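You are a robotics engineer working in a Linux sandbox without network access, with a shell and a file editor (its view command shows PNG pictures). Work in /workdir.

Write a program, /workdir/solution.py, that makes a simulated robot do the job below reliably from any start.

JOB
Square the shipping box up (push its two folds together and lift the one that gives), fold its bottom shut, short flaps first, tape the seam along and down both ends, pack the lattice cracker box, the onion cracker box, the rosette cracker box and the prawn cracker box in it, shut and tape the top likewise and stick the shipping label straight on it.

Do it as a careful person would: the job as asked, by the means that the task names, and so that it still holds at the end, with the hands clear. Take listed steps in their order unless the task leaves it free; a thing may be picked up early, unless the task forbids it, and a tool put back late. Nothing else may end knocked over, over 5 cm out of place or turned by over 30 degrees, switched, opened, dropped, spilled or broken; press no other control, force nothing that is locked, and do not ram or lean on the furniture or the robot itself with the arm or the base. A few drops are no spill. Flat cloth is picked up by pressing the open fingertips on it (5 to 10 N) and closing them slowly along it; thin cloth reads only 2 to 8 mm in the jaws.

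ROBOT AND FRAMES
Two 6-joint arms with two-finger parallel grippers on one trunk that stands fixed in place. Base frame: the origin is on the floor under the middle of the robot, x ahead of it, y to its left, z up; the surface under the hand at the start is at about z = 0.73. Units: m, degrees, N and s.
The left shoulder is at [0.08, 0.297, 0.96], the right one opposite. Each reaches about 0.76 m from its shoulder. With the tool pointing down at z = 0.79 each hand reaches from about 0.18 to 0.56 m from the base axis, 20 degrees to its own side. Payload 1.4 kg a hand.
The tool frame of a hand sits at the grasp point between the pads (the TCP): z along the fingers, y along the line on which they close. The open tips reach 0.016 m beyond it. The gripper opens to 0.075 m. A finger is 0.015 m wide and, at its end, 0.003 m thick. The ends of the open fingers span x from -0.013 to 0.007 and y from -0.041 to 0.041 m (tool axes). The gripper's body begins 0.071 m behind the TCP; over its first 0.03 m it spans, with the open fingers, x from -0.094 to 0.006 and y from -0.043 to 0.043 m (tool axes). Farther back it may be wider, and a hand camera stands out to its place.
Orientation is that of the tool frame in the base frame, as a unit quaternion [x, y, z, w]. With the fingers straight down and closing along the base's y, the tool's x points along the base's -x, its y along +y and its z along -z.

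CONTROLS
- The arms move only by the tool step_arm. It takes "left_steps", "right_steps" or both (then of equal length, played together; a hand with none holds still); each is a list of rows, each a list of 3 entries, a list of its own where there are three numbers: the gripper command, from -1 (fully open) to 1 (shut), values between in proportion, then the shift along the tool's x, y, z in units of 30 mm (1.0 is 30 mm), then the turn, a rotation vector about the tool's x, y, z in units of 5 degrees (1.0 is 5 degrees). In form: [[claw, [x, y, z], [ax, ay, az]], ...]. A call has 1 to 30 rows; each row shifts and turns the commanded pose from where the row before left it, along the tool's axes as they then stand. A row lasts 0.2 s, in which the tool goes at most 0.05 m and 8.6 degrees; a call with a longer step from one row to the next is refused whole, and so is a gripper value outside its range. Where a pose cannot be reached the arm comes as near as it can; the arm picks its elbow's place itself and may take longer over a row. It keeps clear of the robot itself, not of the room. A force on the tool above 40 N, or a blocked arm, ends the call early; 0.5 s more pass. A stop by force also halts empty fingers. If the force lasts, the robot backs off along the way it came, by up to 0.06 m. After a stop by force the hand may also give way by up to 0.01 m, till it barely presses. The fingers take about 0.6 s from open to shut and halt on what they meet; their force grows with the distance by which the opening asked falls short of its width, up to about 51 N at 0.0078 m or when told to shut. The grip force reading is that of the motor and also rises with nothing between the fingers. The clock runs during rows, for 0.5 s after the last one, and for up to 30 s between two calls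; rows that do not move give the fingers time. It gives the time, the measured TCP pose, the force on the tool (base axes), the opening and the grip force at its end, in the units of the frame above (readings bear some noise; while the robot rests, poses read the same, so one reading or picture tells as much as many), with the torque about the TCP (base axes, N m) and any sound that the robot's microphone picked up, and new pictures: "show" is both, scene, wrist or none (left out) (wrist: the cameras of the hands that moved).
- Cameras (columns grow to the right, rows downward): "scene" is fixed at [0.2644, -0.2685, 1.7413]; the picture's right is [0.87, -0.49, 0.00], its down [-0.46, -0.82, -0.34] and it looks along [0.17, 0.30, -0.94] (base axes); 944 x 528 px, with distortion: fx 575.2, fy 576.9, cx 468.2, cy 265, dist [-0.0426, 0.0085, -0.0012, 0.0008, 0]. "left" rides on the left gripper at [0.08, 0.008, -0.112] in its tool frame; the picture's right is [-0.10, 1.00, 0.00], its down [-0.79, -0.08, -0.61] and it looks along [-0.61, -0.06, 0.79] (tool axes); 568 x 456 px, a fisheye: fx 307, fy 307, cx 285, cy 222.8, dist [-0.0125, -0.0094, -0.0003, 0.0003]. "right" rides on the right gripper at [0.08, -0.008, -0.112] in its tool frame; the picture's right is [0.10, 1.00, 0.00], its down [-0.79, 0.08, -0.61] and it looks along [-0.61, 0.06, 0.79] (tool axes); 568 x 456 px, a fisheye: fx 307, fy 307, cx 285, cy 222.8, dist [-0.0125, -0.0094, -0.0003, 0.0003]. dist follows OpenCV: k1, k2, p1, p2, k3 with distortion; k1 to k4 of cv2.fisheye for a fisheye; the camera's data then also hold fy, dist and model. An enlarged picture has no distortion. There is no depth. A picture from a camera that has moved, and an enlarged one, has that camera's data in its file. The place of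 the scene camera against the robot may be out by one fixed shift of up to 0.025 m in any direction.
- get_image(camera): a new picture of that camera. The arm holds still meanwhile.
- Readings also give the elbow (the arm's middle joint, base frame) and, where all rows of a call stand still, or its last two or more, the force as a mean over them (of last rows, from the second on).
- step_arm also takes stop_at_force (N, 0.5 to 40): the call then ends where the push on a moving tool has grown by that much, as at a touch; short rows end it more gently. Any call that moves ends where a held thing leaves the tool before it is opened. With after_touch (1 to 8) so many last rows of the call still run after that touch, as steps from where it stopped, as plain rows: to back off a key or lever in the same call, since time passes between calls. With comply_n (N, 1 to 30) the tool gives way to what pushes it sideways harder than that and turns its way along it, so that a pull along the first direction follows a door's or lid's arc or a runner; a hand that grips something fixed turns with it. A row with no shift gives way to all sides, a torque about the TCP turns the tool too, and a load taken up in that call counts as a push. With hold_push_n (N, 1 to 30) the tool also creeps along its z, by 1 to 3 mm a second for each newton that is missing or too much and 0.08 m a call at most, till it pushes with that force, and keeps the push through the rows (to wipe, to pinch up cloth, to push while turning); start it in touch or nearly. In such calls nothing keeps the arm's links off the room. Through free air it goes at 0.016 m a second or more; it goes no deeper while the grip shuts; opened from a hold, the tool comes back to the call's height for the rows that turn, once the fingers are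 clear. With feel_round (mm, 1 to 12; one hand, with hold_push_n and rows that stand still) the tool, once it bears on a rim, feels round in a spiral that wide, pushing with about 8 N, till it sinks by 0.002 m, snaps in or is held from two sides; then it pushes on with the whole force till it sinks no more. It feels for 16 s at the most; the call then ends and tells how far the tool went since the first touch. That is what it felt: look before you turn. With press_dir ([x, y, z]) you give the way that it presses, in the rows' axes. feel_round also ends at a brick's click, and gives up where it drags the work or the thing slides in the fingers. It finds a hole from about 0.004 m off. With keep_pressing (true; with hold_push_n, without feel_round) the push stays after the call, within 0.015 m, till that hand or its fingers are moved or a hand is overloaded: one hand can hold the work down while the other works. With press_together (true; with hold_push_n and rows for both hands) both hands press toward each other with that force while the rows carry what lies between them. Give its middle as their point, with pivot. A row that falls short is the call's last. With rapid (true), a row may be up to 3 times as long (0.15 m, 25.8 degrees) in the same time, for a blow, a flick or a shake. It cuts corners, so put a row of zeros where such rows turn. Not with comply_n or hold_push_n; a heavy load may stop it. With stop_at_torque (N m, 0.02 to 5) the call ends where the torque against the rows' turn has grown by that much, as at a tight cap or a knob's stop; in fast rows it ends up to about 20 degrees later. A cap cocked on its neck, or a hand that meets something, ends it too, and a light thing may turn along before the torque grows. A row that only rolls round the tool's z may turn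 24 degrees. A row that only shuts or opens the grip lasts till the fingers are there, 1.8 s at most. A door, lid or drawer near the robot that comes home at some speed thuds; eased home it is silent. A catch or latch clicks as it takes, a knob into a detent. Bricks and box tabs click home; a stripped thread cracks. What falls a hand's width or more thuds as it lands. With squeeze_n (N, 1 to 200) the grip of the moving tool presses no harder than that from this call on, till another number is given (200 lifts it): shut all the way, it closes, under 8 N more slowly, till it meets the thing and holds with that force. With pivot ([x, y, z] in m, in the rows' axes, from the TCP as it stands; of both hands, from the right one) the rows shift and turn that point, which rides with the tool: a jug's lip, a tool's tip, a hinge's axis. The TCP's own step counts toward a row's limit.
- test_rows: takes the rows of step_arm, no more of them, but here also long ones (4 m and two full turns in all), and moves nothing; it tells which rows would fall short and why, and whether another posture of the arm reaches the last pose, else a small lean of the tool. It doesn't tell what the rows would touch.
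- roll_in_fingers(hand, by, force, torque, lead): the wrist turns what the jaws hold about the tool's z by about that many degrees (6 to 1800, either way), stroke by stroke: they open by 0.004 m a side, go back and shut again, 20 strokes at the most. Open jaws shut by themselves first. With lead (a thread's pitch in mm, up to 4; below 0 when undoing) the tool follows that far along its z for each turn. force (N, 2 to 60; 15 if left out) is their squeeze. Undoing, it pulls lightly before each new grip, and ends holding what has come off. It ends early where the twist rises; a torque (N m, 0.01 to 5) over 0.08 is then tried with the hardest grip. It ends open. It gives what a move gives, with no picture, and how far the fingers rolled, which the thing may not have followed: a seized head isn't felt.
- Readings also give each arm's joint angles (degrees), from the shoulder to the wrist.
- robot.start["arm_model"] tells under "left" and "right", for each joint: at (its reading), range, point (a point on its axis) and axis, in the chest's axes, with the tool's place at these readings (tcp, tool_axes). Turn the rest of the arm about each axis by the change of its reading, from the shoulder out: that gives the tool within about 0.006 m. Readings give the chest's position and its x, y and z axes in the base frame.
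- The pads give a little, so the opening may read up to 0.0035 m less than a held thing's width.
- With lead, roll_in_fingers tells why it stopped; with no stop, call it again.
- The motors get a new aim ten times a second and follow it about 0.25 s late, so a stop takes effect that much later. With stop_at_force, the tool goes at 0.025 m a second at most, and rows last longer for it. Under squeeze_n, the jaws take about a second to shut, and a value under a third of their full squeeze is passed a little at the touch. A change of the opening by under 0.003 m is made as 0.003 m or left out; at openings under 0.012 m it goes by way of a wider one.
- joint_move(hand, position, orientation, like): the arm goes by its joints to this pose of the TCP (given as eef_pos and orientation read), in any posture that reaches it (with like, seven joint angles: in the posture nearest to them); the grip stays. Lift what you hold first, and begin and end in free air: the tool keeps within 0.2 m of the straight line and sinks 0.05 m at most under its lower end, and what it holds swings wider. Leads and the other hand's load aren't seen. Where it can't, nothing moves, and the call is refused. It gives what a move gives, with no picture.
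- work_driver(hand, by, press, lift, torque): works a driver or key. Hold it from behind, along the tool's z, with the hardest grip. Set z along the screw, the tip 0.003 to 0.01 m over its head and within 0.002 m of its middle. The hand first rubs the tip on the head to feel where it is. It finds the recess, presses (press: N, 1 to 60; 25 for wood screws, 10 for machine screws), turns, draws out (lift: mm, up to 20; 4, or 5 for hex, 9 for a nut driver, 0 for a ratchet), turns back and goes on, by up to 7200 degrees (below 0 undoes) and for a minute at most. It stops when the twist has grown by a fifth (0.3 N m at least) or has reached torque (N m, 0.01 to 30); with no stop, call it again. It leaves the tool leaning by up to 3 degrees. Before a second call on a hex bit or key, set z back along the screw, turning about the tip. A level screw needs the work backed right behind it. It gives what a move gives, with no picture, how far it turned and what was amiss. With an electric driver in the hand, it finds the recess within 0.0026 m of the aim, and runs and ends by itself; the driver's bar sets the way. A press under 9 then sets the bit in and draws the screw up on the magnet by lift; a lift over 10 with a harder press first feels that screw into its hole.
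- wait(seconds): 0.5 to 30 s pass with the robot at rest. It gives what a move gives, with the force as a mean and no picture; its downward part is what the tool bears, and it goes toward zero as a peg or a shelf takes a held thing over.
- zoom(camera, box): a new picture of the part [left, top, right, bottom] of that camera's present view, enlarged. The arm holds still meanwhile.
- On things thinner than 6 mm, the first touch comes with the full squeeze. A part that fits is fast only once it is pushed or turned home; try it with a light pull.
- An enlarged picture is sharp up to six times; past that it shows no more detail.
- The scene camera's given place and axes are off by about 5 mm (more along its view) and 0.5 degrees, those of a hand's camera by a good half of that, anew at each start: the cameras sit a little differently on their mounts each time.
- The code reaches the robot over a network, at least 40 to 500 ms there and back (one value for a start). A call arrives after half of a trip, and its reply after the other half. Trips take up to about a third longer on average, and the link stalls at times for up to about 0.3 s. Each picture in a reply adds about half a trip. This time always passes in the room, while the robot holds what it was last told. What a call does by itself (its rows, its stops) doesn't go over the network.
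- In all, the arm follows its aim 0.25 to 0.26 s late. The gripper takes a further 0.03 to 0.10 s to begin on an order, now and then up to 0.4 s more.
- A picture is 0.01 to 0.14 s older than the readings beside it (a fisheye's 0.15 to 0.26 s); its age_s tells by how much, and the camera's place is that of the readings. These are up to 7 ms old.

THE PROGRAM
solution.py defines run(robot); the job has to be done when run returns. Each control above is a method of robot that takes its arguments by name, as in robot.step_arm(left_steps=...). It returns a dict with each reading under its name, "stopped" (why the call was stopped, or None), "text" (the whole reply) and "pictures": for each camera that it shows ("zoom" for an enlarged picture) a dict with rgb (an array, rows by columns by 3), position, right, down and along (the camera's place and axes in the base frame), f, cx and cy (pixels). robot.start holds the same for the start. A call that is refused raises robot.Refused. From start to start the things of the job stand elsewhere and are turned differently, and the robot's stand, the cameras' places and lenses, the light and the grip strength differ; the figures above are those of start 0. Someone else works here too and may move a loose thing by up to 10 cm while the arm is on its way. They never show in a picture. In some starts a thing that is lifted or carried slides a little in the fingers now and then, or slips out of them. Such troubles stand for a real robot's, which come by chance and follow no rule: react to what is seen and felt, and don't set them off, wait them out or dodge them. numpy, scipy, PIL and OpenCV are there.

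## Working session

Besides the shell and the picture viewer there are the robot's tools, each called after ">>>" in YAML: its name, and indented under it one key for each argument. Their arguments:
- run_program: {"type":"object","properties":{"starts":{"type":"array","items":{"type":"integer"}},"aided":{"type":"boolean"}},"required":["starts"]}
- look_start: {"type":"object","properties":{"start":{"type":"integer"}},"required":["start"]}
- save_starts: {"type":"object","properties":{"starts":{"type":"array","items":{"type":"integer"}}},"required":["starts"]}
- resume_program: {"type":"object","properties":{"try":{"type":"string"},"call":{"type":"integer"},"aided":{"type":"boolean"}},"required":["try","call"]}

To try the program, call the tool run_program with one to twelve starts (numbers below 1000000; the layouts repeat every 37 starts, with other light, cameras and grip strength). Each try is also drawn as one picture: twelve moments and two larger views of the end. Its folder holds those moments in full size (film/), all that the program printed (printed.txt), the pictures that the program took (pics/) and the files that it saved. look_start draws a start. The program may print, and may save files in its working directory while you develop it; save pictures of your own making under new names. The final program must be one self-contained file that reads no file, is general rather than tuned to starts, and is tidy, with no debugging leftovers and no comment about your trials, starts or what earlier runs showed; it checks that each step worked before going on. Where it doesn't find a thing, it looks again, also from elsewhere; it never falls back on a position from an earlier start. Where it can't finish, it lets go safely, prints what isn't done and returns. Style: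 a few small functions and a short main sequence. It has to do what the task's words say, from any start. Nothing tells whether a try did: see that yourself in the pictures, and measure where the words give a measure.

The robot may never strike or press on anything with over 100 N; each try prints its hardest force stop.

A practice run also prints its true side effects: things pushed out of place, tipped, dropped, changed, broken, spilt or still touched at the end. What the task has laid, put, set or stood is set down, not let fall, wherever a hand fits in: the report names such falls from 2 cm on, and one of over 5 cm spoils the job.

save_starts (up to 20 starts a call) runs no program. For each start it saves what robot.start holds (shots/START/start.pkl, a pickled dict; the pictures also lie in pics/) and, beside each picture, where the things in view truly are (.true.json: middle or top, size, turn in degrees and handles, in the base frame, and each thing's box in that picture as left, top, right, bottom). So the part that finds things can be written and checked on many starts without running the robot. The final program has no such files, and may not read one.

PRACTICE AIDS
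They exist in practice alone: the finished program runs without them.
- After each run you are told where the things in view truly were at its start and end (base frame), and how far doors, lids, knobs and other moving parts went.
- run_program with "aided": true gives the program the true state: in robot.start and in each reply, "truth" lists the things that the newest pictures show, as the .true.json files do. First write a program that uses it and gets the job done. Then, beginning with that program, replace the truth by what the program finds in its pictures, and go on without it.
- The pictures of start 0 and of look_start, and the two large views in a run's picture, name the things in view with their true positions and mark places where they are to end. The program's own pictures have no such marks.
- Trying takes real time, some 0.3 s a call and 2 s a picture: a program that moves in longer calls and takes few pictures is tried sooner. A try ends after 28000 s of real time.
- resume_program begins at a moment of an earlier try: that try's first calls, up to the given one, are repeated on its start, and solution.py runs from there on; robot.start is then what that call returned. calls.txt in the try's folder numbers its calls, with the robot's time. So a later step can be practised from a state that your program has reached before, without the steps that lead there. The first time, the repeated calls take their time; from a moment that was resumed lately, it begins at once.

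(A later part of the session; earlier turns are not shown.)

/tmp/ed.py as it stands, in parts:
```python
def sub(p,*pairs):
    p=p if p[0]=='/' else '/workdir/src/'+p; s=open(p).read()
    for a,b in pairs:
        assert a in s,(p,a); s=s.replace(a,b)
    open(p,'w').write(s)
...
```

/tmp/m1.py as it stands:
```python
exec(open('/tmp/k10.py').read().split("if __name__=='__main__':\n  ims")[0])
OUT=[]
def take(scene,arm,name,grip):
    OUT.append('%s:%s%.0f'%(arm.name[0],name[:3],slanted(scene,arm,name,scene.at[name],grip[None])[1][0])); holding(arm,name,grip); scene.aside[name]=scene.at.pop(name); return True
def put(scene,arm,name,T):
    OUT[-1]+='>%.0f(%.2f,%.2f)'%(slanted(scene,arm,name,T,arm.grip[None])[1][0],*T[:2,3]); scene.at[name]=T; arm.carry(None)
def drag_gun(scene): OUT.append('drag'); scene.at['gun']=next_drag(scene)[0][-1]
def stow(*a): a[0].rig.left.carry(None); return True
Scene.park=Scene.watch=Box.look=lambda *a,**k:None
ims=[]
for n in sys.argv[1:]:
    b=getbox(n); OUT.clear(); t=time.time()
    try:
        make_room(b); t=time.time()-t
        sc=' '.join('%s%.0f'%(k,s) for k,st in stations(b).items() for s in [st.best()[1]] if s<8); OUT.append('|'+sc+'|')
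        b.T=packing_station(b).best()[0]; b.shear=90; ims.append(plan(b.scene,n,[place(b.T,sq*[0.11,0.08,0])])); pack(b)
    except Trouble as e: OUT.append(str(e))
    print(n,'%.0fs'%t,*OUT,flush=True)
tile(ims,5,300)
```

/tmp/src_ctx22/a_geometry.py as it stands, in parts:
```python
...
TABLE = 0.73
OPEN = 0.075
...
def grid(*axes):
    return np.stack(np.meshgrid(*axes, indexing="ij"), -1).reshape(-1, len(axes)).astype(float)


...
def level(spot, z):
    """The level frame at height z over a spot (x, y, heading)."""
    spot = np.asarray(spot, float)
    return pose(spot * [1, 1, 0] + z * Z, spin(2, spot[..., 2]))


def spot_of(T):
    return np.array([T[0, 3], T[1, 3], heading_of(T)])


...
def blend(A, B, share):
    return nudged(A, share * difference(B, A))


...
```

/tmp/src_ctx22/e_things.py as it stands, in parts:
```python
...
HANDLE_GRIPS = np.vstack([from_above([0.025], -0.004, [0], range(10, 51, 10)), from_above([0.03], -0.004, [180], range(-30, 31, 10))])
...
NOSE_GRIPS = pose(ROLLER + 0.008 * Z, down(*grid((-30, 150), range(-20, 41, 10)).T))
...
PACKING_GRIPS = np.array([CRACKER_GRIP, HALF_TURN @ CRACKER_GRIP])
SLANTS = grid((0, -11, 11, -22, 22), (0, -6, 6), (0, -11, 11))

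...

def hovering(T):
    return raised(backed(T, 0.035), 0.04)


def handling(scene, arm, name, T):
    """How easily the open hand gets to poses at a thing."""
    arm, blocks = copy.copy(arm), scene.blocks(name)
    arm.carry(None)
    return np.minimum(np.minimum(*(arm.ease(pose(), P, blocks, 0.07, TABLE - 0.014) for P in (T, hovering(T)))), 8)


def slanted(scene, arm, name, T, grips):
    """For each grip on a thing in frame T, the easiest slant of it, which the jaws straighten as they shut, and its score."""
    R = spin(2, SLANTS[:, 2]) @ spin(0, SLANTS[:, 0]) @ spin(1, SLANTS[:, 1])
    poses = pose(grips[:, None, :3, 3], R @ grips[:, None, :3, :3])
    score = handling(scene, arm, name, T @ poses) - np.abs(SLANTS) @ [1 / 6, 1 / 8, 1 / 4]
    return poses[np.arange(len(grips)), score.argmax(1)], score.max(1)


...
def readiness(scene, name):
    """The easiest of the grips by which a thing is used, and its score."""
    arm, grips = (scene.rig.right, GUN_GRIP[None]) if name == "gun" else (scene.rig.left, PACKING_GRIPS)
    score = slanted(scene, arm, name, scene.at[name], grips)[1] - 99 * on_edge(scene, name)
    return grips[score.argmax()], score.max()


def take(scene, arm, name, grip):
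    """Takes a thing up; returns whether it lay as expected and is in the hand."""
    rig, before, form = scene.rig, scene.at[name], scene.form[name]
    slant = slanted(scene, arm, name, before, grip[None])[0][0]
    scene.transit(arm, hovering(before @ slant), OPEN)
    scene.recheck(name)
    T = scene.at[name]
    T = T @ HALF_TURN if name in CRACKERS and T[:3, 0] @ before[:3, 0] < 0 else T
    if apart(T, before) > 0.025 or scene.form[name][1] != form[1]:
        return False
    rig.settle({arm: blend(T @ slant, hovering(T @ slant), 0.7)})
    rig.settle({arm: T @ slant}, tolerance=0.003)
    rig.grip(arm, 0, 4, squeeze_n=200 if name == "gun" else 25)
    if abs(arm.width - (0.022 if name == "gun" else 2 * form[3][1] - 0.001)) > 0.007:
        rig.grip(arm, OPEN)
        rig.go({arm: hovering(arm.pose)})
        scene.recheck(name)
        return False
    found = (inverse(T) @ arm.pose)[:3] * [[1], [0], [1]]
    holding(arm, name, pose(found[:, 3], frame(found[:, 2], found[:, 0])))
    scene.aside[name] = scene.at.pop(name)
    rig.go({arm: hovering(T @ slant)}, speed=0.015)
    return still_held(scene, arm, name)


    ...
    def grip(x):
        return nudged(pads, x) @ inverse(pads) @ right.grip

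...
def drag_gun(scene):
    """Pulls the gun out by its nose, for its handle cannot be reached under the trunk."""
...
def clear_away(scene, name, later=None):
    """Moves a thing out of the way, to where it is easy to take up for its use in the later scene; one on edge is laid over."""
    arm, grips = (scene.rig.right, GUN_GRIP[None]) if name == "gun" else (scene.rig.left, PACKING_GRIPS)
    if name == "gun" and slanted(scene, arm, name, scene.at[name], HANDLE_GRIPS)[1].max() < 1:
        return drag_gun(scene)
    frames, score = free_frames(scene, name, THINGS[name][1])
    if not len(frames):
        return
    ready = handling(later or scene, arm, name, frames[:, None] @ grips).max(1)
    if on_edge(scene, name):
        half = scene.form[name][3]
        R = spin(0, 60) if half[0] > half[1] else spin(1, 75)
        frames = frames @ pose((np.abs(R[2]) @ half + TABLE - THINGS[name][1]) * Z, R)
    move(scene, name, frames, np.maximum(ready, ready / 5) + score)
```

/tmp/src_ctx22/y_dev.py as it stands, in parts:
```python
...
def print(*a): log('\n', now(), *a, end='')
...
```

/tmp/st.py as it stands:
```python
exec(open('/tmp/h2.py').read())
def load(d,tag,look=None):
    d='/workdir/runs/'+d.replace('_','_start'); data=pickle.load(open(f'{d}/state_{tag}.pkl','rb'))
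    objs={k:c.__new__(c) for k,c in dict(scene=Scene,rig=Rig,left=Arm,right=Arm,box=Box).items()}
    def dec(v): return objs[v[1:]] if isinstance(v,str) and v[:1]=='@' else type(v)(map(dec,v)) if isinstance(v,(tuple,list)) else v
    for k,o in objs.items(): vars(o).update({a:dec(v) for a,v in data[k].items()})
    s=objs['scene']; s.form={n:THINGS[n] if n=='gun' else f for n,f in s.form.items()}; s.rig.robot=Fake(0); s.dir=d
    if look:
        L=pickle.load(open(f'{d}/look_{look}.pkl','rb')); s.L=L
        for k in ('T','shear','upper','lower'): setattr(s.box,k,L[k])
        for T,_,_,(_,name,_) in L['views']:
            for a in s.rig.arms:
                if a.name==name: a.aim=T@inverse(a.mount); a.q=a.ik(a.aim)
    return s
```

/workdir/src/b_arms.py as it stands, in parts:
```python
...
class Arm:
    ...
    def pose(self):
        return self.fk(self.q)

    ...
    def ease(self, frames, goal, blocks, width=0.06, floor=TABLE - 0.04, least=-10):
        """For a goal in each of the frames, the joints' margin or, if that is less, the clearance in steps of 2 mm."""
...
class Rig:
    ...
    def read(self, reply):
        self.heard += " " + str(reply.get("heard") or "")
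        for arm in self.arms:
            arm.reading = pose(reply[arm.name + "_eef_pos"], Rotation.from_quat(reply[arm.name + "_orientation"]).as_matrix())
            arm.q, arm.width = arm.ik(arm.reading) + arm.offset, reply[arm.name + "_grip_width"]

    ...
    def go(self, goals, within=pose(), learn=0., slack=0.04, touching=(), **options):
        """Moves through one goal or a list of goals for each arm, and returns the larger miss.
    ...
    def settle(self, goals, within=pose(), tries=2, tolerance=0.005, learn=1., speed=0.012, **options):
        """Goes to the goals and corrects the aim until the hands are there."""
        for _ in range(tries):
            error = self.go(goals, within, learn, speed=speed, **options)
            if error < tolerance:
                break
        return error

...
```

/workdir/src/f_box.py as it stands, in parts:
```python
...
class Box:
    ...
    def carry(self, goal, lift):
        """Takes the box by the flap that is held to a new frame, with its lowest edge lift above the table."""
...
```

View /workdir/pics/a.png

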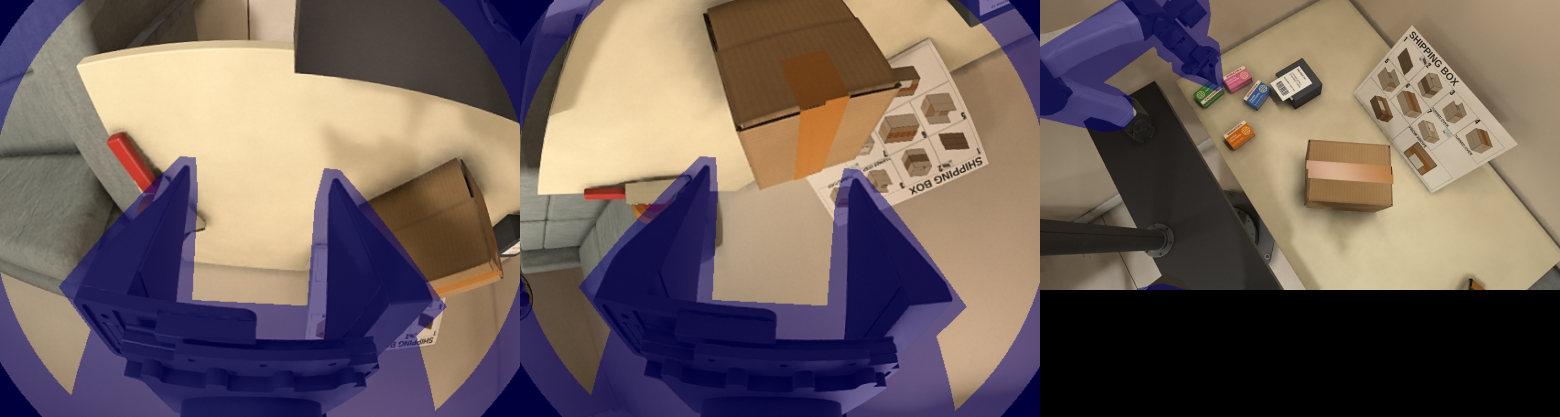

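```bash
cd /workdir && python3 - <<'P'
exec(open('/tmp/ed.py').read())
sub('e_things.py',("SLANTS = grid((0, -11, 11, -22, 22), (0, -6, 6), (0, -11, 11))","SLANTS = grid((0, -11, 11, -22, 22, -40, 40), (0, -6, 6), (0, -11, 11))"),
("arm.ease(pose(), P, blocks, 0.07, TABLE - 0.014) for P in (T, hovering(T))","arm.ease(pose(), P, blocks, span(name) - 0.005, TABLE - 0.014) for P in (T, hovering(T))"),
("def hovering(T):","def span(name):\n    return 0.058 if name == \"gun\" else OPEN\n\n\ndef hovering(T):"),
("poses = pose(grips[:, None, :3, 3], R @ grips[:, None, :3, :3])","poses = pose(grips[:, None, :3, 3] + np.maximum(np.abs(SLANTS[:, :1]) - 22, 0) / 3500 * Z, R @ grips[:, None, :3, :3])"),
("    rig.settle({arm: blend(T @ slant, hovering(T @ slant), 0.7)})\n","    arm.jaws = span(name)\n    rig.settle({arm: blend(T @ slant, hovering(T @ slant), 0.7)})\n"),
("        rig.grip(arm, OPEN)\n        rig.go({arm: hovering(arm.pose)}, speed=0.02)\n        scene.at[name] = level","        rig.grip(arm, span(name))\n        arm.jaws = OPEN\n        rig.go({arm: hovering(arm.pose)}, speed=0.02)\n        scene.at[name] = level"),
("""    if name == "gun" and slanted(scene, arm, name, scene.at[name], HANDLE_GRIPS)[1].max() < 1:
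        return drag_gun(scene)""","""    if name == "gun" and slanted(scene, arm, name, scene.at[name], HANDLE_GRIPS)[1].max() < min(
            1, handling(scene, arm, name, scene.at[name] @ NOSE_GRIPS).max()):
        return drag_gun(scene)"""))
P
cat > /tmp/o3.py <<'P'
exec(open('/tmp/st.py').read())
s=load('129_52',310); R=s.rig.right; R.carry(None); G=s.at['gun']; print(spot_of(G))
for spot in [spot_of(G),(0.68,-0.45,100),(0.6,-0.55,60),(0.62,-0.6,40),(0.55,-0.65,90),(0.7,-0.3,-90),(0.6,-0.4,180),(0.5,-0.4,-120)]:
    s.at['gun']=level(spot,G[2,3]); P,sc=slanted(s,R,'gun',s.at['gun'],HANDLE_GRIPS); print(spot,readiness(s,'gun')[1].round(),sc.round(),handling(s,R,'gun',s.at['gun']@NOSE_GRIPS).max().round())
P
python3 /tmp/o3.py; python3 /tmp/m1.py 122_18 122_21 122_22 122_23 122_28 122_34 122_36 122_9 122_6 122_31 126_56 126_47 | cut -c1-230
```

```text
[ 0.603 -0.636 70.844]
[ 0.603 -0.636 70.844] -1.0 [-0. -0. -1. -3. -2. -4. -2. -1. -0. -0. -0.  0.] -35.0
(0.68, -0.45, 100) -1.0 [ -1.  -3.  -4.  -8. -17. -19.  -5.  -1.  -0.  -0.   2.   3.] -25.0
(0.6, -0.55, 60) 2.0 [3. 3. 3. 3. 4. 2. 2. 2. 3. 3. 3. 2.] -34.0
(0.62, -0.6, 40) -1.0 [-0. -0.  2.  3.  4.  0. -0. -1. -0. -1. -3. -3.] -76.0
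(0.55, -0.65, 90) -1.0 [ -3.  -8. -17. -28. -42. -20.  -4.  -1.   2.   3.   5.   6.] 8.0
(0.7, -0.3, -90) -1.0 [ -4.  -4.  -3.  -5. -11. -14.  -6.  -1.  -0.  -0.  -0.  -0.] -65.0
(0.6, -0.4, 180) -4.0 [-34. -38. -44. -58. -81. -72. -48. -23.  -1.   7.   8.   8.] 8.0
(0.5, -0.4, -120) 8.0 [ 8.  7.  4.  0. -7.  7.  8.  8.  8.  8.  8.  8.] 8.0
122_18 4s drag r:gun8>8(0.03,-0.55) l:ros8>6(0.50,0.13) l:lat3>4(0.67,0.13) l:oni8>8(0.60,0.23) || l:oni8 l:ros8 l:lat7 l:pra7
122_21 4s r:gun7>8(0.00,-0.65) l:lat8>8(0.57,0.08) l:ros8>4(0.67,0.10) r:pra3>8(0.47,0.05) l:pra8>6(0.50,0.10) |op6 tT7| l:lat7 l:oni8 l:ros7 l:pra5
122_22 4s drag r:gun8>8(0.03,-0.55) l:lat8>8(0.57,0.18) r:ros7>7(0.62,0.08) l:pra-6>-1(0.67,0.18) || l:lat3 l:pra3 l:oni5 l:ros-2>8(0.67,0.23) l:ros8
122_23 5s drag l:lat8>7(0.65,0.13) r:ros8>8(0.50,0.05) l:oni8>8(0.55,0.15) l:ros8>7(0.52,0.08) |op-1 tT7| l:lat2 l:oni8 l:ros8 l:pra8
122_28 4s drag r:gun8>8(0.00,-0.60) l:lat8>8(0.67,0.20) r:ros8>5(0.62,0.05) l:oni5>5(0.60,0.13) l:pra-2>8(0.52,0.05) |pa6| l:lat8 l:pra2 l:oni1>8(0.67,0.20) l:oni8 l:ros-4>8(0.67,0.20) l:ros8
122_34 4s r:gun3>8(0.00,-0.57) l:lat8>7(0.67,0.20) r:ros8>8(0.55,0.05) l:oni1>5(0.65,0.10) |pa2| l:oni8 l:lat7 l:ros-3>7(0.62,0.13) l:ros8 l:pra2>7(0.67,0.18) l:pra8
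122_36 9s drag r:gun8>8(0.00,-0.60) l:lat8>8(0.60,0.25) l:ros8>8(0.55,0.18) l:pra8>7(0.47,0.13) l:lat8>8(0.60,0.25) l:pra8>7(0.57,0.08) l:oni3>7(0.47,0.13) |op0 tu1 tT-6| l:lat8 l:oni4 l:pra8 l:ros8
122_9 3s drag r:gun8>8(0.05,-0.55) l:lat8>5(0.67,0.18) l:pra-6>3(0.57,0.20) || l:oni8 l:pra2 l:lat8 l:ros8
122_6 6s l:lat8>7(0.52,0.20) l:oni8>8(0.55,0.10) r:ros8>8(0.45,0.13) l:pra6>8(0.65,0.05) |op-6 tT4| l:ros5 l:oni8 l:lat8 l:pra7
122_31 6s drag l:lat8>7(0.52,0.28) l:ros8>8(0.50,0.13) |op-5 tu8 tT-6| l:lat8 l:oni8 l:ros8 l:pra5
126_56 5s r:gun8>8(0.35,-0.65) l:lat8>7(0.35,0.33) l:ros8>8(0.62,0.33) l:oni7>6(0.28,0.25) l:pra3>7(0.45,0.33) || l:lat8 l:oni8 l:pra7 l:ros8
126_47 4s r:gun8>8(0.38,-0.65) l:lat8>8(0.45,0.33) l:pra8>6(0.57,0.30) || l:lat8 l:pra8 l:oni5 l:ros8
```

```bash
cd /workdir && wc -l src/*.py && cat dev/b.sh && cat dev/build.sh && ls runs | tail -5
```

```text
   162 src/a_geometry.py
   316 src/b_arms.py
   332 src/c_vision.py
   245 src/d_scene.py
   118 src/e_poses.py
   220 src/e_things.py
   357 src/f_box.py
   190 src/g_fold.py
   123 src/h_tape.py
    64 src/i_flip.py
    68 src/j_pack.py
    77 src/k_label.py
    95 src/x_main.py
   167 src/y_dev.py
    29 src/z_main.py
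  2563 total
#!/bin/bash
# b.sh LAST_STEP [RUN FIRST_STEP]: dev build
cd /workdir/src; { cat [a-x]_*.py y_dev.py; echo "LAST_STEP = $1"; if [ -n "$2" ]; then echo "RESUME = ('$2', $3)"; else echo "RESUME = None"; fi; echo "TRACE.update('$TRACE'.split())"; [ -n "$EXTRA" ] && cat $EXTRA; cat z_main.py; } > ../solution.py; python3 -c "import ast;ast.parse(open('../solution.py').read())"
if [ -n "$2" ]; then python3 - "$2" "$3" <<'P'
import sys,glob,pickle
for r in sys.argv[1].split(','):
  for f in sorted(glob.glob(f'/workdir/runs/{r}_start*/state_{sys.argv[2]}.pkl')):
    t=pickle.load(open(f,'rb'))['t']; d=f.rsplit('/',1)[0]
    L=[(abs(float(l.split()[1])-t),int(l.split()[0])) for l in open(d+'/calls.txt') if l.split()[0].isdigit()]
    print(d.split('/')[-1],'call',min(L)[1],end='; ')
print()
P
fi
#!/bin/bash
# build.sh [dev files]: src/[a-x]_*.py + the given files -> solution.py
cd /workdir/src; cat [a-x]_*.py "$@" > ../solution.py; python3 -c "import ast;ast.parse(open('../solution.py').read())"
130_start54
131_start47
132_start47
133_start41
134_start45
```

```bash
cd /workdir && dev/b.sh 14 && cp -r src /tmp/src_ctx23 && ls -la solution.py
```

```text
-rw-r--r-- 1 agent agent 131527 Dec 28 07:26 solution.py
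```

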